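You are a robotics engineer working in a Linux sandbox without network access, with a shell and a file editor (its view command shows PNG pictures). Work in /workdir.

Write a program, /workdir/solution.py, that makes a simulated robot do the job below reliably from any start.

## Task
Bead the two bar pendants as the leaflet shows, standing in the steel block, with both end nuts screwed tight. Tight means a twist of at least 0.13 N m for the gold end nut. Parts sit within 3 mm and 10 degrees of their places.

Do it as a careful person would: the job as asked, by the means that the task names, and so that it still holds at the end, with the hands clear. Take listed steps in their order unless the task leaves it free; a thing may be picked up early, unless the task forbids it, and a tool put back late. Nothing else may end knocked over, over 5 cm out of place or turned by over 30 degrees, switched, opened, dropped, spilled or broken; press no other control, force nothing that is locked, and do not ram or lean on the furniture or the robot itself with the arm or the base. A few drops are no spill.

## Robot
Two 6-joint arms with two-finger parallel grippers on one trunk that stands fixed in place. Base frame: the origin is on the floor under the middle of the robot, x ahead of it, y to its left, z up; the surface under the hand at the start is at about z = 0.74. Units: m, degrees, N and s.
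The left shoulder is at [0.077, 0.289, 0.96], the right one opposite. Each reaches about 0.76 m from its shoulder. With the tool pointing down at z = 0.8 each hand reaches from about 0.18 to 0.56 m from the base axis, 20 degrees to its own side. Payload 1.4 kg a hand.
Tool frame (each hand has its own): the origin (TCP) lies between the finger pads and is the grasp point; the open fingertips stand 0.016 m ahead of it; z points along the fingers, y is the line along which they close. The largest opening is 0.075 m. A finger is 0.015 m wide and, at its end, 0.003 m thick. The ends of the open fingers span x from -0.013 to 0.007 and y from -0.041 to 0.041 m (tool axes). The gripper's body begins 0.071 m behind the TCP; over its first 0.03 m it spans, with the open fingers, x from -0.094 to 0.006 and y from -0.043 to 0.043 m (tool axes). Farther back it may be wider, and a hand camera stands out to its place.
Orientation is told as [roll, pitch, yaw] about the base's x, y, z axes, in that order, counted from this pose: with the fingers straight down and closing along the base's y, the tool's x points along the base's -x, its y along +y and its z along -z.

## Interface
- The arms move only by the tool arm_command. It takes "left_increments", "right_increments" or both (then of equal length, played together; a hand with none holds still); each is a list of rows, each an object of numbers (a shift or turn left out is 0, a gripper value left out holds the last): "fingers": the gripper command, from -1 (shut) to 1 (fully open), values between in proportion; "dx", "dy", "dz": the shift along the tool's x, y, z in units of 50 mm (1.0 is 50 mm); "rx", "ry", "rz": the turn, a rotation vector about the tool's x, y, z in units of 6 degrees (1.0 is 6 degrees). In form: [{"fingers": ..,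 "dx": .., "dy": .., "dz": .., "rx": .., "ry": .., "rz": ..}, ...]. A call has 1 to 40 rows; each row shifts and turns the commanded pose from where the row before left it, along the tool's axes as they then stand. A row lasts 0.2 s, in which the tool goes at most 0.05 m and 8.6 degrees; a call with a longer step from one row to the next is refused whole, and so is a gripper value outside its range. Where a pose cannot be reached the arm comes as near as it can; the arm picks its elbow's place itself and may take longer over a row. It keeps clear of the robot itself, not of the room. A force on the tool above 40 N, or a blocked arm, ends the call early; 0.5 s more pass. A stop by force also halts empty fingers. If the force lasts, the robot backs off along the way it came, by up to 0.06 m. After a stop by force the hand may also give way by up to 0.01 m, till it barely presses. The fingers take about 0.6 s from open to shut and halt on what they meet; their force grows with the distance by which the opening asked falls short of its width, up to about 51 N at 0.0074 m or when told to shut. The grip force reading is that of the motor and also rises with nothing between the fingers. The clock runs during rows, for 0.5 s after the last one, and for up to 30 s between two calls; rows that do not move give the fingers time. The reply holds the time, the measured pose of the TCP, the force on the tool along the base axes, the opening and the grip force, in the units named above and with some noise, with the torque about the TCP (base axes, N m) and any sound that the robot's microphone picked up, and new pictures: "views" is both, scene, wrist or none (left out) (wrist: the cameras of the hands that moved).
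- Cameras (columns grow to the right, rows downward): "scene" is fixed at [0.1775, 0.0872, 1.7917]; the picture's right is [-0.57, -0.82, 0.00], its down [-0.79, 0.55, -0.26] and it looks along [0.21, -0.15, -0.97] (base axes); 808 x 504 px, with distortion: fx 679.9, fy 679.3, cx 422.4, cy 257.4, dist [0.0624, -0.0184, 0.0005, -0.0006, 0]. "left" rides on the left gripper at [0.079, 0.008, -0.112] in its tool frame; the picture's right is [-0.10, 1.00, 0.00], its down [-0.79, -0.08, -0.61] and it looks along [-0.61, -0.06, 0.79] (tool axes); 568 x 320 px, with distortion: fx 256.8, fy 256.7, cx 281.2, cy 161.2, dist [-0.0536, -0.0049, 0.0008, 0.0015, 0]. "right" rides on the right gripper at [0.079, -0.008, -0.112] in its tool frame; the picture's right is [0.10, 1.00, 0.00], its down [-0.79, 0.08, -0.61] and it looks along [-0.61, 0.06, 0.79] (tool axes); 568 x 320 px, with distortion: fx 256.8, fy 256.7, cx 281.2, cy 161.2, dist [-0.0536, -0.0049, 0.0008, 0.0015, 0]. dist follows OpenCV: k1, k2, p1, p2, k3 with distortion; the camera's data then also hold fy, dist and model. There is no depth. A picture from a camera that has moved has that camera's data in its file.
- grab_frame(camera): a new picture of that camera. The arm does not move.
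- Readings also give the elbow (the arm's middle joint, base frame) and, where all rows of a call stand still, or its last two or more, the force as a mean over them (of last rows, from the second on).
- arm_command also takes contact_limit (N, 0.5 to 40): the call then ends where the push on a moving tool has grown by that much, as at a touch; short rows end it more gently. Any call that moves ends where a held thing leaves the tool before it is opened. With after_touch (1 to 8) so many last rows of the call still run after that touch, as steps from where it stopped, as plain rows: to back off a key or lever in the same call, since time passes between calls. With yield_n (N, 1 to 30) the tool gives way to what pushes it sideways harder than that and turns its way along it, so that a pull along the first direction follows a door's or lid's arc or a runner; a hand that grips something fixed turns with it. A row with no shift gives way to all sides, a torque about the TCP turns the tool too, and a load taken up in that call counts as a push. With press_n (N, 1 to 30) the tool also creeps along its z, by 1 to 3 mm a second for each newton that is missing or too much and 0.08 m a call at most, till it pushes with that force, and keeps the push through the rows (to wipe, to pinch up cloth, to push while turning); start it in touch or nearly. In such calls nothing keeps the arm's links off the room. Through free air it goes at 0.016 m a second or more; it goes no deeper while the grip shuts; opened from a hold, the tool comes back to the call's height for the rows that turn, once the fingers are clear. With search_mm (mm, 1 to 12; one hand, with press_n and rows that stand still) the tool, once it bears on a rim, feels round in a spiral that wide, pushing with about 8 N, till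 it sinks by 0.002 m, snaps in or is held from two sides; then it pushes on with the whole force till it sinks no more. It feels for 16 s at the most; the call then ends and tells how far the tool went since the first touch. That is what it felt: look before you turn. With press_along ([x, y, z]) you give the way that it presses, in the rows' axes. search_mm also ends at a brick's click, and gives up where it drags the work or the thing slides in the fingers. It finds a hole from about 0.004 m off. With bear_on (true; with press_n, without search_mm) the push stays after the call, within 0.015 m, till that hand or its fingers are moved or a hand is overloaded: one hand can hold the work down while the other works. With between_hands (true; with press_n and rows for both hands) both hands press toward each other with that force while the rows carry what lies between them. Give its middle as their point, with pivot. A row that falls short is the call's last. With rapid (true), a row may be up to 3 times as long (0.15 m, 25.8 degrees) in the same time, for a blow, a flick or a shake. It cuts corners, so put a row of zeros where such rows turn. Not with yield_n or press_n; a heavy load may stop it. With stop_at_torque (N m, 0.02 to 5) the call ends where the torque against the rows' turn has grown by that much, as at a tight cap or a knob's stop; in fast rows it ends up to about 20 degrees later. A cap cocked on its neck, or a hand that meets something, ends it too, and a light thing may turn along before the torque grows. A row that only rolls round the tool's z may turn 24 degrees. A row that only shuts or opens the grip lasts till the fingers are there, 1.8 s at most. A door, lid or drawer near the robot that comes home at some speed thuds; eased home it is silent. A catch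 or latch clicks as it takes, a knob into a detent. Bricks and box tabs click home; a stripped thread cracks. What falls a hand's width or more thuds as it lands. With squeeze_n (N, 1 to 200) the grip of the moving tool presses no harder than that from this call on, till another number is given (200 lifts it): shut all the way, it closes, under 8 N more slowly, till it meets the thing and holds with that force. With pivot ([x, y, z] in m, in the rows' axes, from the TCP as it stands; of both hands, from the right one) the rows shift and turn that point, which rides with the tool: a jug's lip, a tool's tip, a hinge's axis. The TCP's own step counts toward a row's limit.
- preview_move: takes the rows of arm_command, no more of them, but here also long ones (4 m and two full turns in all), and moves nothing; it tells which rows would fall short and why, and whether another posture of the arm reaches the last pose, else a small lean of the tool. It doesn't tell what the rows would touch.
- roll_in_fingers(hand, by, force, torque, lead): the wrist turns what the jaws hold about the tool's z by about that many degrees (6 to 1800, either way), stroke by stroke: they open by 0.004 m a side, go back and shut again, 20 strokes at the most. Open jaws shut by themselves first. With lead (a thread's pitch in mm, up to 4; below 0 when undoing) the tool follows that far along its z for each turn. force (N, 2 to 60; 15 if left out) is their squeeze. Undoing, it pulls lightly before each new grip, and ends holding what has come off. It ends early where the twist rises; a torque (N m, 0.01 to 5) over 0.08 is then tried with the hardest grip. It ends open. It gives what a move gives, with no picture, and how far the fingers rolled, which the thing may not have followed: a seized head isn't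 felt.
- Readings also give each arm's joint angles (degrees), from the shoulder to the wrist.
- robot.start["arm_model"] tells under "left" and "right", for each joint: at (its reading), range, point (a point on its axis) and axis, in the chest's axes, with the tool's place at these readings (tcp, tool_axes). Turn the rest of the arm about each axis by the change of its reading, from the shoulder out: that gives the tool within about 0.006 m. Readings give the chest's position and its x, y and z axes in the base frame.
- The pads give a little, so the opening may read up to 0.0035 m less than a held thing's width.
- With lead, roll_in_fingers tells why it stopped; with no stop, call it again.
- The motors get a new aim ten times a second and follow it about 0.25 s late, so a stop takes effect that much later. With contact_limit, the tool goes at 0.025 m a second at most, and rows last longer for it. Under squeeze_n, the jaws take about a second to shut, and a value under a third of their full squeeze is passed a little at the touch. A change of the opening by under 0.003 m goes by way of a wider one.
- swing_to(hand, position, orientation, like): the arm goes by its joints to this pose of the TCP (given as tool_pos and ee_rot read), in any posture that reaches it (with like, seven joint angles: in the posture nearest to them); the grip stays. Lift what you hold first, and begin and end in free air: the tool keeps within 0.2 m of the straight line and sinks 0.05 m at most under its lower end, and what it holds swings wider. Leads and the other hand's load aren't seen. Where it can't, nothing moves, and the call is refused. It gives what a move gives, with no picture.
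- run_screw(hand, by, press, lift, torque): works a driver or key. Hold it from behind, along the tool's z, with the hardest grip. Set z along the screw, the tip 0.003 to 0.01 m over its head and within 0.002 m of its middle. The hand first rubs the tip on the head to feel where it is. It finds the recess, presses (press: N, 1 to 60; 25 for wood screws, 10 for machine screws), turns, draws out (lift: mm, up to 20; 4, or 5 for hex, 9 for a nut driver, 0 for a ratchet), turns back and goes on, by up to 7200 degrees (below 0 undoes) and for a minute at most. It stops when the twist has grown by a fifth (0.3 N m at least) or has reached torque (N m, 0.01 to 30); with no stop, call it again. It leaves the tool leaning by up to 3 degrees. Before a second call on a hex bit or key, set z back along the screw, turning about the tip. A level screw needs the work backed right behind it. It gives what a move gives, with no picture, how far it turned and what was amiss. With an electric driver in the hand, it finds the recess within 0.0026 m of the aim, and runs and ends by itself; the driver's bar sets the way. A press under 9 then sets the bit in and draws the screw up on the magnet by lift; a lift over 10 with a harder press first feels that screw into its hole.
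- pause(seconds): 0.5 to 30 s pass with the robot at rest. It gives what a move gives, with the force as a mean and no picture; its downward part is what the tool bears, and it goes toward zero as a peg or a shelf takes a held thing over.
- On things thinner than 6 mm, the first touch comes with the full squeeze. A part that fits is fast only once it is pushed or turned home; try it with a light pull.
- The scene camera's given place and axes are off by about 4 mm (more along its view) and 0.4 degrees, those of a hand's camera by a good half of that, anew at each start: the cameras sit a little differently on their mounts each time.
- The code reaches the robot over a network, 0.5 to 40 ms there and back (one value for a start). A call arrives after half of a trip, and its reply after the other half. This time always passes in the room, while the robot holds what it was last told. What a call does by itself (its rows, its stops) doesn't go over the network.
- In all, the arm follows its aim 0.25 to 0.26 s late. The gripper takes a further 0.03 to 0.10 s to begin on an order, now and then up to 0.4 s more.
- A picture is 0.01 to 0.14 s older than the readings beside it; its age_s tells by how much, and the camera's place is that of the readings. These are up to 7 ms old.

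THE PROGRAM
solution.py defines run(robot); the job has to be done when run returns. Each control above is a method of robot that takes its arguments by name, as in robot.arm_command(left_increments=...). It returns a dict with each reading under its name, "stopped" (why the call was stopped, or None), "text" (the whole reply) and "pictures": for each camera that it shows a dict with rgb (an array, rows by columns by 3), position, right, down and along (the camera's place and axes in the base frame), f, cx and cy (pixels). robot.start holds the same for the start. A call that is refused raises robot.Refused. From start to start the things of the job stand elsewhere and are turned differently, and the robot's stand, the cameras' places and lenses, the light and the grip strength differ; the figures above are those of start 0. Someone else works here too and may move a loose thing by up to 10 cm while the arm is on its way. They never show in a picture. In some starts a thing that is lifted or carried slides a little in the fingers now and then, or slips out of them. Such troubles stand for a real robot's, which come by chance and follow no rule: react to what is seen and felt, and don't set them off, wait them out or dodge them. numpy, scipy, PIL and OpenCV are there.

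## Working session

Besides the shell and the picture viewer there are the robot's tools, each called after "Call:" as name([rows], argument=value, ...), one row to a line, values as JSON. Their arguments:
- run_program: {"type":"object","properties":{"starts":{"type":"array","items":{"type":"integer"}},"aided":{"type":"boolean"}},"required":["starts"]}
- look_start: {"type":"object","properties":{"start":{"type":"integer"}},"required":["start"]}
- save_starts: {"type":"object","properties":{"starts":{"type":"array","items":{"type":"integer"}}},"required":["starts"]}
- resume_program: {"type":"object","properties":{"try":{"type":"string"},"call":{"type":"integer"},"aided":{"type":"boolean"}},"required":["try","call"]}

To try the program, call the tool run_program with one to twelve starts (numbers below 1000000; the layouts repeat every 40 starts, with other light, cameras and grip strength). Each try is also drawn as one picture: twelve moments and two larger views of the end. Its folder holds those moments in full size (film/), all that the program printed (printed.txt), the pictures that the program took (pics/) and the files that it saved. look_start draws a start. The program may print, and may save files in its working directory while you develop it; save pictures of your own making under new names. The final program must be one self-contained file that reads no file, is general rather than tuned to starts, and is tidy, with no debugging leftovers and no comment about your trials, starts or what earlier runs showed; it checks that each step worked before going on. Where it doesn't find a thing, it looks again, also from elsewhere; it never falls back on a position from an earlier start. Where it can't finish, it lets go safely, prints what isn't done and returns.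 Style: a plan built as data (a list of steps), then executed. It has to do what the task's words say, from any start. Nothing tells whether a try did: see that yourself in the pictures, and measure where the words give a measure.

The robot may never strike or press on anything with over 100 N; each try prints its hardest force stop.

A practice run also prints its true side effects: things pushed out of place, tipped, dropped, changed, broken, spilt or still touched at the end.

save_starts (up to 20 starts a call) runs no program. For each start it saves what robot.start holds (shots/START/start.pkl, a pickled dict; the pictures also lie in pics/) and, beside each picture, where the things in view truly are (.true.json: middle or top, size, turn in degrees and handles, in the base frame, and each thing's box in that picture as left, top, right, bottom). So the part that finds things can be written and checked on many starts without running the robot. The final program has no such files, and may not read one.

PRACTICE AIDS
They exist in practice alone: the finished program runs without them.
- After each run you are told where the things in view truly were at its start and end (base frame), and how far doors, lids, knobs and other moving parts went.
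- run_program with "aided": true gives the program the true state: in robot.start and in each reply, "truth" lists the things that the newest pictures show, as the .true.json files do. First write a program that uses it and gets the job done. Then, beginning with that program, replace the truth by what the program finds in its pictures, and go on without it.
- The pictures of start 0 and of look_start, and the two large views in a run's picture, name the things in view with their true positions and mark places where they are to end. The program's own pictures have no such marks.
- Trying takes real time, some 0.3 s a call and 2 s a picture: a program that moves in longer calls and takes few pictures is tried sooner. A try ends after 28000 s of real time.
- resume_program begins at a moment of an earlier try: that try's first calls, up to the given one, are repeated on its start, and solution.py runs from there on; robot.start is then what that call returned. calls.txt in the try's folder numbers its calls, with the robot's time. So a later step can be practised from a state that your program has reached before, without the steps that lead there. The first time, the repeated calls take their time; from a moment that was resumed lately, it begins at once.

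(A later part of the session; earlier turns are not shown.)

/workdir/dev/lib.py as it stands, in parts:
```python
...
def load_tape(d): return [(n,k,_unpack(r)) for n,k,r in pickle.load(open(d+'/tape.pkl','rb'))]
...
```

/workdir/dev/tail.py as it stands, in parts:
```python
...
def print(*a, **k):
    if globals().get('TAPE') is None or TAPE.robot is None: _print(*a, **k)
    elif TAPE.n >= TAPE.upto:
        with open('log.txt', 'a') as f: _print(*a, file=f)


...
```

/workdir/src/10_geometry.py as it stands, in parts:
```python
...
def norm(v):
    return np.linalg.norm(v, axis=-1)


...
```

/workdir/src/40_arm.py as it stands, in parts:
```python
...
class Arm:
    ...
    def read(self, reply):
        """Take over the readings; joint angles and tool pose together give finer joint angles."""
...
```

```bash
cd /workdir && cat > tmp/t5.py <<'E'
exec(open('/workdir/dev/lib.py').read())
for d in ('025_start42','025_start46','025_start62','024_start44'):
    T=load_tape('runs/'+d); last=None; print(d)
    for i,(n,k,r) in enumerate(T):
        t=r.get('truth')
        if not t: continue
        blk=[x for x in t if 'block' in x['name']]
        if not blk: continue
        b=np.array(blk[0]['centre'])
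        s=[(x['name'].split()[-1],np.round((np.array(x['centre'])-b)*1e3).tolist(),x['yaw'],x['tilt']) for x in t if ('bar' in x['name'] or 'nut' in x['name']) and norm((np.array(x['centre'])-b)[:2])<.045]
        s=(blk[0]['centre'],blk[0]['yaw'],s)
        if s!=last and (i>90 and '025' in d or i<60 and '024' in d or i>len(T)-6): print('  ',i,s)
        last=s
E
python3 tmp/t5.py | cut -c1-200; cat runs/025_start42/printed.txt
```

```text
025_start42
   91 ([0.385, 0.0, 0.763], -90.0, [('bar', [0.0, 35.0, 39.0], -95.0, 0), ('nut', [0.0, 36.0, 77.0], -115.0, 0)])
   92 ([0.385, 0.0, 0.763], -90.0, [('bar', [0.0, 35.0, 39.0], -95.0, 0), ('nut', [0.0, 35.0, 77.0], -114.0, 0)])
   95 ([0.385, 0.0, 0.763], -90.0, [('bar', [-1.0, 35.0, 39.0], -95.0, 1), ('nut', [-1.0, 36.0, 77.0], 65.0, 1)])
   96 ([0.385, 0.0, 0.763], -90.0, [('bar', [0.0, 35.0, 39.0], -94.0, 0), ('nut', [0.0, 35.0, 77.0], 66.0, 0)])
   98 ([0.385, 0.0, 0.763], -90.0, [('bar', [0.0, 35.0, 39.0], -94.0, 1), ('nut', [0.0, 36.0, 77.0], 65.0, 1)])
   99 ([0.385, 0.0, 0.763], -90.0, [('bar', [0.0, 35.0, 39.0], -97.0, 0), ('nut', [0.0, 35.0, 77.0], -114.0, 0)])
   100 ([0.385, 0.0, 0.763], -90.0, [('bar', [0.0, 35.0, 39.0], -95.0, 0), ('nut', [0.0, 35.0, 77.0], -112.0, 0)])
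   103 ([0.385, 0.0, 0.763], -90.0, [('bar', [0.0, 35.0, 39.0], -96.0, 0), ('nut', [0.0, 34.0, 77.0], -113.0, 0)])
   104 ([0.385, 0.0, 0.763], -90.0, [('bar', [0.0, 35.0, 39.0], -95.0, 0), ('nut', [0.0, 35.0, 77.0], -112.0, 0)])
   107 ([0.385, 0.0, 0.763], -90.0, [('bar', [0.0, 35.0, 39.0], -94.0, 0), ('nut', [-1.0, 35.0, 77.0], -111.0, 0)])
   108 ([0.385, 0.0, 0.763], -90.0, [('bar', [0.0, 35.0, 39.0], -96.0, 0), ('nut', [-1.0, 35.0, 77.0], -116.0, 0)])
   109 ([0.385, 0.0, 0.763], -90.0, [('bar', [0.0, 35.0, 39.0], -97.0, 0), ('nut', [0.0, 35.0, 77.0], -117.0, 0)])
   111 ([0.385, 0.0, 0.763], -90.0, [('bar', [0.0, 35.0, 39.0], -95.0, 0), ('nut', [0.0, 35.0, 77.0], -114.0, 0)])
   114 ([0.385, 0.0, 0.763], -90.0, [('bar', [0.0, 35.0, 39.0], -97.0, 0), ('nut', [0.0, 35.0, 77.0], -120.0, 0)])
   115 ([0.385, 0.0, 0.763], -90.0, [('bar', [0.0, 35.0, 39.0], -98.0, 0), ('nut', [0.0, 35.0, 77.0], -121.0, 0)])
   116 ([0.385, 0.0, 0.763], -90.0, [('bar', [0.0, 35.0, 39.0], -98.0, 0), ('nut', [1.0, 35.0, 77.0], -120.0, 0)])
   117 ([0.385, 0.0, 0.763], -90.0, [('bar', [0.0, 35.0, 39.0], -94.0, 0), ('nut', [0.0, 35.0, 77.0], -116.0, 0)])
   119 ([0.385, 0.0, 0.763], -90.0, [('bar', [-1.0, 35.0, 39.0], -93.0, 1), ('nut', [-1.0, 35.0, 77.0], -116.0, 1)])
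   120 ([0.385, 0.0, 0.763], -90.0, [('bar', [0.0, 35.0, 39.0], -98.0, 0), ('nut', [0.0, 35.0, 77.0], -121.0, 0)])
   121 ([0.385, 0.0, 0.763], -90.0, [('bar', [0.0, 35.0, 39.0], -99.0, 0), ('nut', [0.0, 35.0, 77.0], -122.0, 0)])
   122 ([0.385, 0.0, 0.763], -90.0, [('bar', [0.0, 35.0, 39.0], -98.0, 0), ('nut', [0.0, 35.0, 77.0], -121.0, 0)])
   123 ([0.385, 0.0, 0.763], -90.0, [('bar', [0.0, 35.0, 39.0], -95.0, 0), ('nut', [0.0, 35.0, 77.0], -118.0, 0)])
   125 ([0.385, 0.0, 0.763], -90.0, [('bar', [-1.0, 35.0, 39.0], -93.0, 1), ('nut', [-1.0, 35.0, 77.0], -117.0, 1)])
   126 ([0.385, 0.0, 0.763], -90.0, [('bar', [0.0, 35.0, 39.0], -100.0, 0), ('nut', [0.0, 35.0, 77.0], -130.0, 0)])
   127 ([0.385, 0.0, 0.763], -90.0, [('bar', [0.0, 35.0, 39.0], -98.0, 1), ('nut', [-1.0, 34.0, 77.0], -132.0, 1)])
   128 ([0.385, 0.0, 0.763], -90.0, [('bar', [0.0, 35.0, 39.0], -98.0, 0), ('nut', [0.0, 35.0, 77.0], -132.0, 0)])
   129 ([0.385, 0.0, 0.763], -90.0, [('bar', [0.0, 35.0, 39.0], -95.0, 0), ('nut', [0.0, 35.0, 77.0], -129.0, 0)])
   131 ([0.385, 0.0, 0.763], -90.0, [('bar', [-1.0, 35.0, 39.0], -93.0, 2), ('nut', [-2.0, 36.0, 77.0], -127.0, 2)])
   132 ([0.385, 0.0, 0.763], -90.0, [('bar', [0.0, 35.0, 39.0], -100.0, 0), ('nut', [0.0, 35.0, 77.0], -134.0, 0)])
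   133 ([0.385, 0.0, 0.763], -90.0, [('bar', [0.0, 35.0, 39.0], -100.0, 0), ('nut', [0.0, 35.0, 77.0], -139.0, 0)])
   134 ([0.385, 0.0, 0.763], -90.0, [('bar', [0.0, 35.0, 39.0], -101.0, 0), ('nut', [0.0, 35.0, 77.0], -140.0, 0)])
   135 ([0.385, 0.0, 0.763], -90.0, [('bar', [0.0, 35.0, 39.0], -92.0, 0), ('nut', [0.0, 35.0, 77.0], -132.0, 0)])
   138 ([0.385, 0.0, 0.763], -90.0, [('bar', [0.0, 35.0, 39.0], -99.0, 0), ('nut', [0.0, 35.0, 77.0], -138.0, 0)])
   139 ([0.385, 0.0, 0.763], -90.0, [('bar', [0.0, 35.0, 39.0], -100.0, 0), ('nut', [0.0, 35.0, 77.0], -140.0, 0)])
   140 ([0.385, 0.0, 0.763], -90.0, [('bar', [0.0, 35.0, 39.0], -101.0, 0), ('nut', [0.0, 35.0, 77.0], -140.0, 0)])
   141 ([0.385, 0.0, 0.763], -90.0, [('bar', [0.0, 35.0, 39.0], -94.0, 0), ('nut', [0.0, 35.0, 77.0], -133.0, 0)])
   143 ([0.385, 0.0, 0.763], -90.0, [('bar', [0.0, 35.0, 39.0], -94.0, 1), ('nut', [0.0, 35.0, 77.0], -133.0, 1)])
   144 ([0.385, 0.0, 0.763], -90.0, [('bar', [0.0, 35.0, 39.0], -99.0, 0), ('nut', [0.0, 35.0, 77.0], -138.0, 0)])
   145 ([0.385, 0.0, 0.763], -90.0, [('bar', [0.0, 35.0, 39.0], -100.0, 0), ('nut', [0.0, 35.0, 77.0], -140.0, 0)])
   146 ([0.385, 0.0, 0.763], -90.0, [('bar', [0.0, 35.0, 39.0], -101.0, 0), ('nut', [0.0, 35.0, 77.0], -141.0, 0)])
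   147 ([0.385, 0.0, 0.763], -90.0, [('bar', [0.0, 35.0, 39.0], -95.0, 0), ('nut', [0.0, 35.0, 77.0], -134.0, 0)])
025_start46
   93 ([0.485, -0.1, 0.763], -90.0, [('bar', [-1.0, 35.0, 39.0], -93.0, 1), ('nut', [-2.0, 35.0, 80.0], 12.0, 1)])
   94 ([0.485, -0.1, 0.763], -90.0, [('bar', [0.0, 35.0, 39.0], -95.0, 1), ('nut', [1.0, 35.0, 80.0], -66.0, 1)])
   96 ([0.485, -0.1, 0.763], -90.0, [('bar', [0.0, 35.0, 39.0], -95.0, 0), ('nut', [0.0, 35.0, 80.0], -66.0, 0)])
   98 ([0.485, -0.1, 0.763], -90.0, [('bar', [-1.0, 35.0, 39.0], -94.0, 1), ('nut', [-1.0, 36.0, 80.0], -65.0, 1)])
   99 ([0.485, -0.1, 0.763], -90.0, [('bar', [0.0, 36.0, 39.0], -95.0, 1), ('nut', [0.0, 36.0, 80.0], -145.0, 1)])
   101 ([0.485, -0.1, 0.763], -90.0, [('bar', [0.0, 35.0, 39.0], -95.0, 0), ('nut', [0.0, 35.0, 80.0], -144.0, 0)])
   103 ([0.485, -0.1, 0.763], -90.0, [('bar', [-1.0, 35.0, 39.0], -94.0, 1), ('nut', [-1.0, 36.0, 80.0], -143.0, 1)])
   104 ([0.485, -0.1, 0.763], -90.0, [('bar', [0.0, 35.0, 39.0], -95.0, 1), ('nut', [1.0, 36.0, 80.0], 138.0, 1)])
   105 ([0.485, -0.1, 0.763], -90.0, [('bar', [0.0, 36.0, 39.0], -95.0, 1), ('nut', [1.0, 36.0, 80.0], 138.0, 1)])
   106 ([0.485, -0.1, 0.763], -90.0, [('bar', [0.0, 35.0, 39.0], -95.0, 0), ('nut', [0.0, 35.0, 80.0], 138.0, 0)])
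   108 ([0.485, -0.1, 0.763], -90.0, [('bar', [-1.0, 35.0, 39.0], -93.0, 1), ('nut', [-1.0, 36.0, 80.0], 140.0, 1)])
   109 ([0.485, -0.1, 0.763], -90.0, [('bar', [0.0, 35.0, 39.0], -95.0, 0), ('nut', [0.0, 36.0, 80.0], 60.0, 0)])
   112 ([0.485, -0.1, 0.763], -90.0, [('bar', [0.0, 35.0, 39.0], -95.0, 0), ('nut', [0.0, 35.0, 79.0], 61.0, 0)])
   114 ([0.485, -0.1, 0.763], -90.0, [('bar', [-1.0, 36.0, 39.0], -93.0, 1), ('nut', [-1.0, 36.0, 80.0], 63.0, 1)])
   115 ([0.485, -0.1, 0.763], -90.0, [('bar', [1.0, 35.0, 39.0], -95.0, 1), ('nut', [1.0, 36.0, 79.0], -17.0, 1)])
   117 ([0.485, -0.1, 0.763], -90.0, [('bar', [0.0, 35.0, 39.0], -94.0, 0), ('nut', [0.0, 35.0, 79.0], -17.0, 0)])
   119 ([0.485, -0.1, 0.763], -90.0, [('bar', [-1.0, 36.0, 39.0], -93.0, 1), ('nut', [-1.0, 36.0, 79.0], -15.0, 1)])
   120 ([0.485, -0.1, 0.763], -90.0, [('bar', [0.0, 35.0, 39.0], -95.0, 1), ('nut', [1.0, 35.0, 79.0], -92.0, 1)])
   122 ([0.485, -0.1, 0.763], -90.0, [('bar', [0.0, 35.0, 39.0], -94.0, 0), ('nut', [0.0, 35.0, 79.0], -91.0, 0)])
   124 ([0.485, -0.1, 0.763], -90.0, [('bar', [0.0, 35.0, 39.0], -94.0, 1), ('nut', [-1.0, 35.0, 79.0], -91.0, 1)])
   125 ([0.485, -0.1, 0.763], -90.0, [('bar', [0.0, 35.0, 39.0], -95.0, 0), ('nut', [0.0, 36.0, 79.0], -171.0, 0)])
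   127 ([0.485, -0.1, 0.763], -90.0, [('bar', [0.0, 35.0, 39.0], -95.0, 0), ('nut', [0.0, 35.0, 79.0], -171.0, 0)])
   129 ([0.485, -0.1, 0.763], -90.0, [('bar', [-1.0, 35.0, 39.0], -94.0, 1), ('nut', [-1.0, 36.0, 79.0], -170.0, 1)])
   130 ([0.485, -0.1, 0.763], -90.0, [('bar', [0.0, 35.0, 39.0], -95.0, 1), ('nut', [1.0, 36.0, 79.0], 112.0, 1)])
   132 ([0.485, -0.1, 0.763], -90.0, [('bar', [0.0, 36.0, 39.0], -95.0, 1), ('nut', [1.0, 36.0, 79.0], 112.0, 1)])
   133 ([0.485, -0.1, 0.763], -90.0, [('bar', [0.0, 35.0, 39.0], -95.0, 0), ('nut', [0.0, 35.0, 79.0], 112.0, 0)])
   135 ([0.485, -0.1, 0.763], -90.0, [('bar', [-1.0, 36.0, 39.0], -94.0, 1), ('nut', [-1.0, 36.0, 79.0], 113.0, 1)])
   136 ([0.485, -0.1, 0.763], -90.0, [('bar', [0.0, 35.0, 39.0], -95.0, 1), ('nut', [0.0, 36.0, 79.0], 34.0, 1)])
   138 ([0.485, -0.1, 0.763], -90.0, [('bar', [0.0, 35.0, 39.0], -95.0, 0), ('nut', [0.0, 35.0, 79.0], 34.0, 0)])
   140 ([0.485, -0.1, 0.763], -90.0, [('bar', [0.0, 36.0, 39.0], -94.0, 1), ('nut', [-1.0, 36.0, 79.0], 35.0, 1)])
   141 ([0.485, -0.1, 0.763], -90.0, [('bar', [0.0, 36.0, 39.0], -95.0, 1), ('nut', [1.0, 36.0, 79.0], -44.0, 1)])
   143 ([0.485, -0.1, 0.763], -90.0, [('bar', [0.0, 35.0, 39.0], -95.0, 0), ('nut', [0.0, 35.0, 79.0], -44.0, 0)])
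   145 ([0.485, -0.1, 0.763], -90.0, [('bar', [-1.0, 35.0, 39.0], -94.0, 1), ('nut', [-1.0, 36.0, 79.0], -43.0, 1)])
   146 ([0.485, -0.1, 0.763], -90.0, [('bar', [0.0, 36.0, 39.0], -95.0, 1), ('nut', [1.0, 36.0, 79.0], -122.0, 1)])
   148 ([0.485, -0.1, 0.763], -90.0, [('bar', [0.0, 35.0, 39.0], -95.0, 0), ('nut', [0.0, 35.0, 79.0], -121.0, 0)])
   150 ([0.485, -0.1, 0.763], -90.0, [('bar', [0.0, 35.0, 39.0], -94.0, 1), ('nut', [-1.0, 36.0, 79.0], -120.0, 1)])
   151 ([0.485, -0.1, 0.763], -90.0, [('bar', [0.0, 35.0, 39.0], -95.0, 1), ('nut', [1.0, 36.0, 78.0], 159.0, 1)])
   154 ([0.485, -0.1, 0.763], -90.0, [('bar', [0.0, 35.0, 39.0], -95.0, 0), ('nut', [0.0, 35.0, 78.0], 160.0, 0)])
   156 ([0.485, -0.1, 0.763], -90.0, [('bar', [-1.0, 36.0, 39.0], -93.0, 1), ('nut', [-1.0, 36.0, 79.0], 161.0, 1)])
   157 ([0.485, -0.1, 0.763], -90.0, [('bar', [0.0, 35.0, 39.0], -95.0, 1), ('nut', [0.0, 36.0, 78.0], 82.0, 1)])
   159 ([0.485, -0.1, 0.763], -90.0, [('bar', [0.0, 35.0, 39.0], -95.0, 0), ('nut', [0.0, 35.0, 78.0], 83.0, 0)])
   161 ([0.485, -0.1, 0.763], -90.0, [('bar', [0.0, 35.0, 39.0], -94.0, 1), ('nut', [-1.0, 36.0, 78.0], 84.0, 1)])
   162 ([0.485, -0.1, 0.763], -90.0, [('bar', [0.0, 35.0, 39.0], -95.0, 1), ('nut', [1.0, 35.0, 78.0], 4.0, 1)])
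   163 ([0.485, -0.1, 0.763], -90.0, [('bar', [0.0, 35.0, 39.0], -95.0, 1), ('nut', [1.0, 36.0, 78.0], 4.0, 1)])
   164 ([0.485, -0.1, 0.763], -90.0, [('bar', [0.0, 35.0, 39.0], -95.0, 0), ('nut', [0.0, 35.0, 78.0], 4.0, 0)])
   166 ([0.485, -0.1, 0.763], -90.0, [('bar', [0.0, 35.0, 39.0], -94.0, 1), ('nut', [-1.0, 36.0, 78.0], 5.0, 1)])
   167 ([0.485, -0.1, 0.763], -90.0, [('bar', [0.0, 35.0, 39.0], -95.0, 1), ('nut', [1.0, 36.0, 78.0], -74.0, 1)])
   169 ([0.485, -0.1, 0.763], -90.0, [('bar', [0.0, 35.0, 39.0], -95.0, 0), ('nut', [0.0, 35.0, 78.0], -74.0, 0)])
   171 ([0.485, -0.1, 0.763], -90.0, [('bar', [0.0, 35.0, 39.0], -94.0, 1), ('nut', [-1.0, 36.0, 78.0], -73.0, 1)])
   172 ([0.485, -0.1, 0.763], -90.0, [('bar', [0.0, 35.0, 39.0], -95.0, 0), ('nut', [0.0, 35.0, 78.0], -152.0, 0)])
   173 ([0.485, -0.1, 0.763], -90.0, [('bar', [0.0, 35.0, 39.0], -95.0, 0), ('nut', [0.0, 36.0, 78.0], -152.0, 0)])
   176 ([0.485, -0.1, 0.763], -90.0, [('bar', [0.0, 35.0, 39.0], -95.0, 0), ('nut', [0.0, 35.0, 78.0], -151.0, 0)])
   178 ([0.485, -0.1, 0.763], -90.0, [('bar', [0.0, 36.0, 39.0], -94.0, 1), ('nut', [-1.0, 36.0, 78.0], -150.0, 1)])
   179 ([0.485, -0.1, 0.763], -90.0, [('bar', [0.0, 35.0, 39.0], -95.0, 1), ('nut', [1.0, 36.0, 78.0], 130.0, 1)])
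   180 ([0.485, -0.1, 0.763], -90.0, [('bar', [0.0, 36.0, 39.0], -95.0, 1), ('nut', [1.0, 36.0, 78.0], 130.0, 1)])
   181 ([0.485, -0.1, 0.763], -90.0, [('bar', [0.0, 35.0, 39.0], -95.0, 0), ('nut', [0.0, 35.0, 78.0], 131.0, 0)])
   183 ([0.485, -0.1, 0.763], -90.0, [('bar', [0.0, 35.0, 39.0], -94.0, 1), ('nut', [-1.0, 36.0, 78.0], 131.0, 1)])
   184 ([0.485, -0.1, 0.763], -90.0, [('bar', [0.0, 35.0, 39.0], -95.0, 0), ('nut', [0.0, 36.0, 78.0], 51.0, 0)])
   186 ([0.485, -0.1, 0.763], -90.0, [('bar', [0.0, 35.0, 39.0], -95.0, 0), ('nut', [0.0, 35.0, 78.0], 52.0, 0)])
   188 ([0.485, -0.1, 0.763], -90.0, [('bar', [-1.0, 36.0, 39.0], -93.0, 2), ('nut', [-2.0, 36.0, 78.0], 54.0, 1)])
   189 ([0.485, -0.1, 0.763], -90.0, [('bar', [0.0, 36.0, 39.0], -95.0, 1), ('nut', [0.0, 36.0, 78.0], -26.0, 1)])
   191 ([0.485, -0.1, 0.763], -90.0, [('bar', [0.0, 35.0, 39.0], -95.0, 0), ('nut', [0.0, 35.0, 78.0], -25.0, 0)])
   193 ([0.485, -0.1, 0.763], -90.0, [('bar', [0.0, 36.0, 39.0], -94.0, 1), ('nut', [-1.0, 36.0, 78.0], -25.0, 1)])
   194 ([0.485, -0.1, 0.763], -90.0, [('bar', [0.0, 35.0, 39.0], -95.0, 1), ('nut', [1.0, 36.0, 78.0], -103.0, 1)])
   195 ([0.485, -0.1, 0.763], -90.0, [('bar', [0.0, 36.0, 39.0], -95.0, 1), ('nut', [1.0, 36.0, 77.0], -103.0, 1)])
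   197 ([0.485, -0.1, 0.763], -90.0, [('bar', [0.0, 35.0, 39.0], -95.0, 0), ('nut', [0.0, 35.0, 77.0], -102.0, 0)])
   199 ([0.485, -0.1, 0.763], -90.0, [('bar', [-1.0, 36.0, 39.0], -94.0, 1), ('nut', [-1.0, 36.0, 78.0], -101.0, 1)])
   200 ([0.485, -0.1, 0.763], -90.0, [('bar', [0.0, 36.0, 39.0], -95.0, 1), ('nut', [0.0, 36.0, 78.0], 179.0, 1)])
   202 ([0.485, -0.1, 0.763], -90.0, [('bar', [0.0, 35.0, 39.0], -94.0, 0), ('nut', [0.0, 35.0, 77.0], -180.0, 0)])
   204 ([0.485, -0.1, 0.763], -90.0, [('bar', [0.0, 35.0, 39.0], -94.0, 1), ('nut', [-1.0, 36.0, 77.0], -179.0, 1)])
   205 ([0.485, -0.1, 0.763], -90.0, [('bar', [0.0, 35.0, 39.0], -95.0, 1), ('nut', [1.0, 36.0, 77.0], 101.0, 1)])
   207 ([0.485, -0.1, 0.763], -90.0, [('bar', [0.0, 35.0, 39.0], -95.0, 0), ('nut', [0.0, 35.0, 77.0], 101.0, 0)])
   209 ([0.485, -0.1, 0.763], -90.0, [('bar', [-1.0, 36.0, 39.0], -93.0, 1), ('nut', [-1.0, 36.0, 77.0], 102.0, 1)])
   210 ([0.485, -0.1, 0.763], -90.0, [('bar', [1.0, 35.0, 39.0], -94.0, 1), ('nut', [2.0, 35.0, 77.0], 32.0, 1)])
   212 ([0.485, -0.1, 0.763], -90.0, [('bar', [0.0, 35.0, 39.0], -94.0, 0), ('nut', [0.0, 35.0, 77.0], 33.0, 0)])
   214 ([0.485, -0.1, 0.763], -90.0, [('bar', [-1.0, 36.0, 39.0], -93.0, 1), ('nut', [-1.0, 36.0, 77.0], 33.0, 1)])
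   215 ([0.485, -0.1, 0.763], -90.0, [('bar', [0.0, 36.0, 39.0], -95.0, 1), ('nut', [0.0, 36.0, 77.0], -45.0, 1)])
   218 ([0.485, -0.1, 0.763], -90.0, [('bar', [0.0, 35.0, 39.0], -95.0, 0), ('nut', [0.0, 35.0, 77.0], -45.0, 0)])
   220 ([0.485, -0.1, 0.763], -90.0, [('bar', [0.0, 36.0, 39.0], -93.0, 1), ('nut', [-1.0, 36.0, 77.0], -44.0, 1)])
   221 ([0.485, -0.1, 0.763], -90.0, [('bar', [0.0, 35.0, 39.0], -95.0, 1), ('nut', [1.0, 35.0, 77.0], -119.0, 1)])
   223 ([0.485, -0.1, 0.763], -90.0, [('bar', [0.0, 35.0, 39.0], -95.0, 1), ('nut', [1.0, 36.0, 77.0], -119.0, 1)])
   224 ([0.485, -0.1, 0.763], -90.0, [('bar', [0.0, 35.0, 39.0], -94.0, 0), ('nut', [0.0, 35.0, 77.0], -118.0, 0)])
   226 ([0.485, -0.1, 0.763], -90.0, [('bar', [0.0, 36.0, 39.0], -94.0, 1), ('nut', [-1.0, 36.0, 77.0], -118.0, 1)])
   227 ([0.485, -0.1, 0.763], -90.0, [('bar', [0.0, 35.0, 39.0], -95.0, 0), ('nut', [0.0, 36.0, 77.0], 162.0, 0)])
   230 ([0.485, -0.1, 0.763], -90.0, [('bar', [0.0, 35.0, 39.0], -95.0, 0), ('nut', [0.0, 35.0, 77.0], 163.0, 0)])
   233 ([0.485, -0.1, 0.763], -90.0, [('bar', [0.0, 35.0, 39.0], -94.0, 1), ('nut', [-1.0, 35.0, 77.0], 164.0, 1)])
   234 ([0.485, -0.1, 0.763], -90.0, [('bar', [0.0, 36.0, 39.0], -95.0, 1), ('nut', [0.0, 36.0, 77.0], 142.0, 1)])
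   235 ([0.485, -0.1, 0.763], -90.0, [('bar', [0.0, 36.0, 39.0], -95.0, 0), ('nut', [0.0, 36.0, 77.0], 121.0, 0)])
   236 ([0.485, -0.1, 0.763], -90.0, [('bar', [0.0, 35.0, 40.0], -98.0, 1), ('nut', [1.0, 36.0, 78.0], 102.0, 1)])
   237 ([0.485, -0.1, 0.763], -90.0, [('bar', [0.0, 35.0, 39.0], -92.0, 0), ('nut', [0.0, 35.0, 77.0], 108.0, 0)])
   240 ([0.485, -0.1, 0.763], -90.0, [('bar', [0.0, 35.0, 39.0], -98.0, 0), ('nut', [0.0, 36.0, 77.0], 98.0, 0)])
   242 ([0.485, -0.1, 0.763], -90.0, [('bar', [0.0, 36.0, 39.0], -97.0, 1), ('nut', [1.0, 36.0, 77.0], 99.0, 1)])
   243 ([0.485, -0.1, 0.763], -90.0, [('bar', [0.0, 35.0, 39.0], -94.0, 0), ('nut', [0.0, 35.0, 77.0], 102.0, 0)])
   245 ([0.485, -0.1, 0.763], -90.0, [('bar', [-1.0, 36.0, 39.0], -93.0, 1), ('nut', [-1.0, 36.0, 77.0], 103.0, 1)])
   246 ([0.485, -0.1, 0.763], -90.0, [('bar', [0.0, 36.0, 39.0], -99.0, 1), ('nut', [0.0, 36.0, 77.0], 96.0, 1)])
   247 ([0.485, -0.1, 0.763], -90.0, [('bar', [0.0, 36.0, 39.0], -98.0, 1), ('nut', [0.0, 36.0, 77.0], 96.0, 1)])
   248 ([0.485, -0.1, 0.763], -90.0, [('bar', [0.0, 35.0, 39.0], -97.0, 0), ('nut', [0.0, 35.0, 77.0], 97.0, 0)])
   249 ([0.485, -0.1, 0.763], -90.0, [('bar', [0.0, 35.0, 39.0], -95.0, 0), ('nut', [0.0, 35.0, 77.0], 100.0, 0)])
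   251 ([0.485, -0.1, 0.763], -90.0, [('bar', [0.0, 36.0, 39.0], -94.0, 1), ('nut', [-1.0, 36.0, 77.0], 101.0, 1)])
   252 ([0.485, -0.1, 0.763], -90.0, [('bar', [0.0, 35.0, 39.0], -100.0, 1), ('nut', [0.0, 36.0, 77.0], 90.0, 1)])
   253 ([0.485, -0.1, 0.763], -90.0, [('bar', [0.0, 35.0, 39.0], -99.0, 0), ('nut', [0.0, 36.0, 77.0], 86.0, 0)])
   254 ([0.485, -0.1, 0.763], -90.0, [('bar', [0.0, 35.0, 39.0], -100.0, 0), ('nut', [0.0, 36.0, 77.0], 84.0, 0)])
   255 ([0.485, -0.1, 0.763], -90.0, [('bar', [0.0, 35.0, 39.0], -95.0, 0), ('nut', [0.0, 35.0, 77.0], 89.0, 0)])
   257 ([0.485, -0.1, 0.763], -90.0, [('bar', [-1.0, 36.0, 39.0], -94.0, 1), ('nut', [-1.0, 36.0, 77.0], 91.0, 1)])
   258 ([0.485, -0.1, 0.763], -90.0, [('bar', [0.0, 36.0, 39.0], -99.0, 1), ('nut', [0.0, 36.0, 77.0], 81.0, 1)])
   259 ([0.485, -0.1, 0.763], -90.0, [('bar', [0.0, 36.0, 39.0], -100.0, 1), ('nut', [0.0, 36.0, 77.0], 79.0, 1)])
   260 ([0.485, -0.1, 0.763], -90.0, [('bar', [0.0, 35.0, 39.0], -101.0, 0), ('nut', [0.0, 36.0, 77.0], 79.0, 0)])
   261 ([0.485, -0.1, 0.763], -90.0, [('bar', [0.0, 35.0, 39.0], -95.0, 0), ('nut', [0.0, 35.0, 77.0], 86.0, 0)])
   263 ([0.485, -0.1, 0.763], -90.0, [('bar', [0.0, 36.0, 39.0], -95.0, 1), ('nut', [-1.0, 36.0, 77.0], 86.0, 1)])
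   264 ([0.485, -0.1, 0.763], -90.0, [('bar', [0.0, 36.0, 39.0], -100.0, 1), ('nut', [1.0, 36.0, 77.0], 80.0, 1)])
   265 ([0.485, -0.1, 0.763], -90.0, [('bar', [0.0, 36.0, 39.0], -101.0, 1), ('nut', [0.0, 36.0, 77.0], 79.0, 1)])
   266 ([0.485, -0.1, 0.763], -90.0, [('bar', [0.0, 35.0, 39.0], -101.0, 0), ('nut', [0.0, 36.0, 77.0], 79.0, 0)])
   267 ([0.485, -0.1, 0.763], -90.0, [('bar', [0.0, 35.0, 39.0], -95.0, 0), ('nut', [0.0, 35.0, 77.0], 85.0, 0)])
   269 ([0.485, -0.1, 0.763], -90.0, [('bar', [0.0, 36.0, 39.0], -94.0, 1), ('nut', [-1.0, 36.0, 77.0], 86.0, 1)])
   270 ([0.485, -0.1, 0.763], -90.0, [('bar', [0.0, 36.0, 39.0], -100.0, 1), ('nut', [0.0, 36.0, 77.0], 80.0, 1)])
   271 ([0.485, -0.1, 0.763], -90.0, [('bar', [0.0, 36.0, 39.0], -101.0, 1), ('nut', [0.0, 36.0, 77.0], 79.0, 0)])
   272 ([0.485, -0.1, 0.763], -90.0, [('bar', [0.0, 36.0, 39.0], -101.0, 0), ('nut', [0.0, 36.0, 77.0], 78.0, 0)])
   273 ([0.485, -0.1, 0.763], -90.0, [('bar', [0.0, 35.0, 39.0], -95.0, 0), ('nut', [0.0, 35.0, 77.0], 86.0, 0)])
025_start62
   91 ([0.335, -0.1, 0.763], -90.0, [('bar', [0.0, 35.0, 39.0], -94.0, 0), ('nut', [0.0, 35.0, 78.0], -150.0, 0)])
   93 ([0.335, -0.1, 0.763], -90.0, [('bar', [0.0, 35.0, 39.0], -94.0, 0), ('nut', [-1.0, 35.0, 78.0], -150.0, 0)])
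   94 ([0.335, -0.1, 0.763], -90.0, [('bar', [0.0, 35.0, 39.0], -95.0, 1), ('nut', [-1.0, 36.0, 78.0], 29.0, 1)])
   95 ([0.335, -0.1, 0.763], -90.0, [('bar', [0.0, 35.0, 39.0], -95.0, 0), ('nut', [0.0, 35.0, 78.0], 30.0, 0)])
   97 ([0.335, -0.1, 0.763], -90.0, [('bar', [0.0, 35.0, 39.0], -94.0, 0), ('nut', [0.0, 35.0, 78.0], 30.0, 0)])
   98 ([0.335, -0.1, 0.763], -90.0, [('bar', [0.0, 36.0, 39.0], -95.0, 1), ('nut', [0.0, 36.0, 78.0], -150.0, 1)])
   99 ([0.335, -0.1, 0.763], -90.0, [('bar', [0.0, 35.0, 39.0], -95.0, 0), ('nut', [0.0, 35.0, 78.0], -150.0, 0)])
   102 ([0.335, -0.1, 0.763], -90.0, [('bar', [0.0, 36.0, 39.0], -95.0, 2), ('nut', [-1.0, 37.0, 78.0], 29.0, 2)])
   103 ([0.335, -0.1, 0.763], -90.0, [('bar', [0.0, 35.0, 39.0], -94.0, 0), ('nut', [0.0, 35.0, 77.0], 30.0, 0)])
   106 ([0.335, -0.1, 0.763], -90.0, [('bar', [0.0, 36.0, 39.0], -95.0, 1), ('nut', [-1.0, 36.0, 77.0], -151.0, 1)])
   107 ([0.335, -0.1, 0.763], -90.0, [('bar', [0.0, 35.0, 39.0], -94.0, 0), ('nut', [0.0, 35.0, 77.0], -150.0, 0)])
   110 ([0.335, -0.1, 0.763], -90.0, [('bar', [0.0, 36.0, 39.0], -95.0, 1), ('nut', [-1.0, 36.0, 77.0], 30.0, 1)])
   111 ([0.335, -0.1, 0.763], -90.0, [('bar', [0.0, 35.0, 39.0], -95.0, 0), ('nut', [0.0, 35.0, 77.0], 31.0, 0)])
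   113 ([0.335, -0.1, 0.763], -90.0, [('bar', [0.0, 35.0, 39.0], -94.0, 1), ('nut', [-1.0, 35.0, 77.0], 31.0, 1)])
   114 ([0.335, -0.1, 0.763], -90.0, [('bar', [0.0, 35.0, 39.0], -95.0, 0), ('nut', [0.0, 36.0, 77.0], -132.0, 1)])
   115 ([0.335, -0.1, 0.763], -90.0, [('bar', [0.0, 35.0, 39.0], -95.0, 0), ('nut', [0.0, 35.0, 77.0], -131.0, 0)])
   117 ([0.335, -0.1, 0.763], -90.0, [('bar', [0.0, 35.0, 39.0], -94.0, 1), ('nut', [-1.0, 35.0, 77.0], -131.0, 1)])
   118 ([0.335, -0.1, 0.763], -90.0, [('bar', [0.0, 35.0, 39.0], -96.0, 0), ('nut', [0.0, 35.0, 77.0], -136.0, 0)])
   119 ([0.335, -0.1, 0.763], -90.0, [('bar', [0.0, 35.0, 39.0], -95.0, 0), ('nut', [0.0, 35.0, 77.0], -135.0, 0)])
   122 ([0.335, -0.1, 0.763], -90.0, [('bar', [0.0, 35.0, 39.0], -95.0, 0), ('nut', [-1.0, 35.0, 77.0], -135.0, 0)])
   123 ([0.335, -0.1, 0.763], -90.0, [('bar', [0.0, 35.0, 39.0], -97.0, 0), ('nut', [0.0, 35.0, 77.0], -138.0, 0)])
   125 ([0.335, -0.1, 0.763], -90.0, [('bar', [0.0, 35.0, 39.0], -96.0, 0), ('nut', [0.0, 36.0, 77.0], -138.0, 0)])
   126 ([0.335, -0.1, 0.763], -90.0, [('bar', [0.0, 35.0, 39.0], -95.0, 0), ('nut', [0.0, 35.0, 77.0], -137.0, 0)])
   128 ([0.335, -0.1, 0.763], -90.0, [('bar', [0.0, 35.0, 39.0], -95.0, 0), ('nut', [-1.0, 35.0, 77.0], -137.0, 0)])
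   129 ([0.335, -0.1, 0.763], -90.0, [('bar', [0.0, 35.0, 39.0], -98.0, 0), ('nut', [0.0, 35.0, 77.0], -140.0, 0)])
   130 ([0.335, -0.1, 0.763], -90.0, [('bar', [0.0, 35.0, 39.0], -97.0, 0), ('nut', [0.0, 35.0, 77.0], -141.0, 0)])
   131 ([0.335, -0.1, 0.763], -90.0, [('bar', [0.0, 35.0, 39.0], -97.0, 0), ('nut', [0.0, 35.0, 77.0], -142.0, 0)])
   132 ([0.335, -0.1, 0.763], -90.0, [('bar', [0.0, 35.0, 39.0], -95.0, 0), ('nut', [0.0, 35.0, 77.0], -140.0, 0)])
   135 ([0.335, -0.1, 0.763], -90.0, [('bar', [0.0, 35.0, 39.0], -98.0, 1), ('nut', [-1.0, 35.0, 77.0], -143.0, 1)])
   136 ([0.335, -0.1, 0.763], -90.0, [('bar', [0.0, 35.0, 39.0], -97.0, 0), ('nut', [0.0, 35.0, 77.0], -143.0, 0)])
   137 ([0.335, -0.1, 0.763], -90.0, [('bar', [0.0, 35.0, 39.0], -98.0, 0), ('nut', [0.0, 35.0, 77.0], -144.0, 0)])
   138 ([0.335, -0.1, 0.763], -90.0, [('bar', [0.0, 35.0, 39.0], -95.0, 0), ('nut', [0.0, 35.0, 77.0], -141.0, 0)])
   140 ([0.335, -0.1, 0.763], -90.0, [('bar', [0.0, 35.0, 39.0], -95.0, 1), ('nut', [-1.0, 35.0, 77.0], -141.0, 1)])
   141 ([0.335, -0.1, 0.763], -90.0, [('bar', [0.0, 35.0, 39.0], -99.0, 0), ('nut', [0.0, 36.0, 77.0], -154.0, 0)])
   142 ([0.335, -0.1, 0.763], -90.0, [('bar', [0.0, 35.0, 39.0], -100.0, 0), ('nut', [0.0, 36.0, 77.0], -156.0, 0)])
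   143 ([0.335, -0.1, 0.763], -90.0, [('bar', [0.0, 35.0, 39.0], -99.0, 0), ('nut', [0.0, 35.0, 77.0], -156.0, 0)])
   144 ([0.335, -0.1, 0.763], -90.0, [('bar', [0.0, 35.0, 39.0], -94.0, 0), ('nut', [0.0, 35.0, 77.0], -151.0, 0)])
   146 ([0.335, -0.1, 0.763], -90.0, [('bar', [0.0, 35.0, 39.0], -94.0, 1), ('nut', [-1.0, 35.0, 77.0], -150.0, 1)])
   147 ([0.335, -0.1, 0.763], -90.0, [('bar', [0.0, 35.0, 39.0], -101.0, 0), ('nut', [0.0, 35.0, 77.0], -163.0, 0)])
   148 ([0.335, -0.1, 0.763], -90.0, [('bar', [0.0, 35.0, 39.0], -100.0, 0), ('nut', [0.0, 36.0, 77.0], -163.0, 0)])
   149 ([0.335, -0.1, 0.763], -90.0, [('bar', [0.0, 35.0, 39.0], -99.0, 0), ('nut', [-1.0, 35.0, 77.0], -161.0, 0)])
   150 ([0.335, -0.1, 0.763], -90.0, [('bar', [0.0, 35.0, 39.0], -95.0, 0), ('nut', [0.0, 35.0, 77.0], -157.0, 0)])
   152 ([0.335, -0.1, 0.763], -90.0, [('bar', [0.0, 35.0, 39.0], -94.0, 0), ('nut', [0.0, 35.0, 77.0], -156.0, 0)])
   153 ([0.335, -0.1, 0.763], -90.0, [('bar', [0.0, 35.0, 39.0], -101.0, 0), ('nut', [0.0, 35.0, 77.0], -163.0, 0)])
   154 ([0.335, -0.1, 0.763], -90.0, [('bar', [0.0, 35.0, 39.0], -100.0, 0), ('nut', [0.0, 36.0, 77.0], -163.0, 0)])
   155 ([0.335, -0.1, 0.763], -90.0, [('bar', [0.0, 35.0, 39.0], -99.0, 0), ('nut', [-1.0, 35.0, 77.0], -161.0, 0)])
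   156 ([0.335, -0.1, 0.763], -90.0, [('bar', [0.0, 35.0, 39.0], -93.0, 0), ('nut', [0.0, 35.0, 77.0], -155.0, 0)])
   159 ([0.335, -0.1, 0.763], -90.0, [('bar', [0.0, 35.0, 39.0], -101.0, 0), ('nut', [0.0, 35.0, 77.0], -163.0, 0)])
   160 ([0.335, -0.1, 0.763], -90.0, [('bar', [0.0, 35.0, 39.0], -100.0, 0), ('nut', [0.0, 35.0, 77.0], -163.0, 0)])
   161 ([0.335, -0.1, 0.763], -90.0, [('bar', [0.0, 35.0, 39.0], -99.0, 0), ('nut', [0.0, 36.0, 77.0], -161.0, 0)])
   162 ([0.335, -0.1, 0.763], -90.0, [('bar', [0.0, 35.0, 39.0], -95.0, 0), ('nut', [0.0, 35.0, 77.0], -157.0, 0)])
024_start44
   0 ([0.385, -0.05, 0.763], -90.0, [])
   25 ([0.385, -0.05, 0.763], -90.0, [('bar', [-7.0, 39.0, 64.0], -92.0, 14)])
   26 ([0.385, -0.05, 0.763], -90.0, [('bar', [-2.0, 43.0, 65.0], -92.0, 14)])
   27 ([0.385, -0.05, 0.763], -90.0, [('bar', [-5.0, 40.0, 55.0], -92.0, 14)])
   28 ([0.385, -0.05, 0.763], -90.0, [('bar', [-6.0, 40.0, 51.0], -92.0, 14)])
   29 ([0.385, -0.05, 0.763], -90.0, [('bar', [-6.0, 41.0, 45.0], -92.0, 15)])
   30 ([0.385, -0.05, 0.763], -90.0, [('bar', [-1.0, 35.0, 40.0], -90.0, 1)])
   31 ([0.385, -0.05, 0.763], -90.0, [('bar', [-1.0, 35.0, 39.0], -90.0, 1)])
   33 ([0.385, -0.05, 0.763], -90.0, [('bar', [-1.0, 35.0, 39.0], -90.0, 0)])
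   43 ([0.385, -0.05, 0.763], -90.0, [('bar', [-1.0, 35.0, 39.0], -90.0, 0), ('bar', [-10.0, -42.0, 62.0], -88.0, 14)])
   44 ([0.385, -0.05, 0.763], -90.0, [('bar', [-1.0, 35.0, 39.0], -90.0, 0), ('bar', [-2.0, -35.0, 67.0], -88.0, 17)])
   45 ([0.385, -0.05, 0.763], -90.0, [('bar', [-1.0, 35.0, 39.0], -90.0, 0), ('bar', [-6.0, -38.0, 54.0], -88.0, 15)])
   46 ([0.385, -0.05, 0.763], -90.0, [('bar', [-1.0, 35.0, 39.0], -90.0, 0), ('bar', [-8.0, -39.0, 50.0], -88.0, 14)])
   47 ([0.385, -0.05, 0.763], -90.0, [('bar', [-1.0, 35.0, 39.0], -90.0, 0), ('bar', [-7.0, -41.0, 48.0], -88.0, 14)])
   48 ([0.385, -0.05, 0.763], -90.0, [('bar', [-1.0, 35.0, 39.0], -90.0, 0), ('bar', [-1.0, -35.0, 42.0], -90.0, 1)])
   49 ([0.385, -0.05, 0.763], -90.0, [('bar', [-1.0, 35.0, 39.0], -90.0, 0), ('bar', [-1.0, -35.0, 39.0], -90.0, 1)])
   51 ([0.385, -0.05, 0.763], -90.0, [('bar', [-1.0, 35.0, 39.0], -90.0, 0), ('bar', [-1.0, -35.0, 39.0], -90.0, 0)])
   251 ([0.385, -0.05, 0.763], -90.0, [('bar', [-1.0, 35.0, 39.0], -90.0, 0), ('bar', [-1.0, -35.0, 39.0], -90.0, 0)])
calls 150 pictures 35
```

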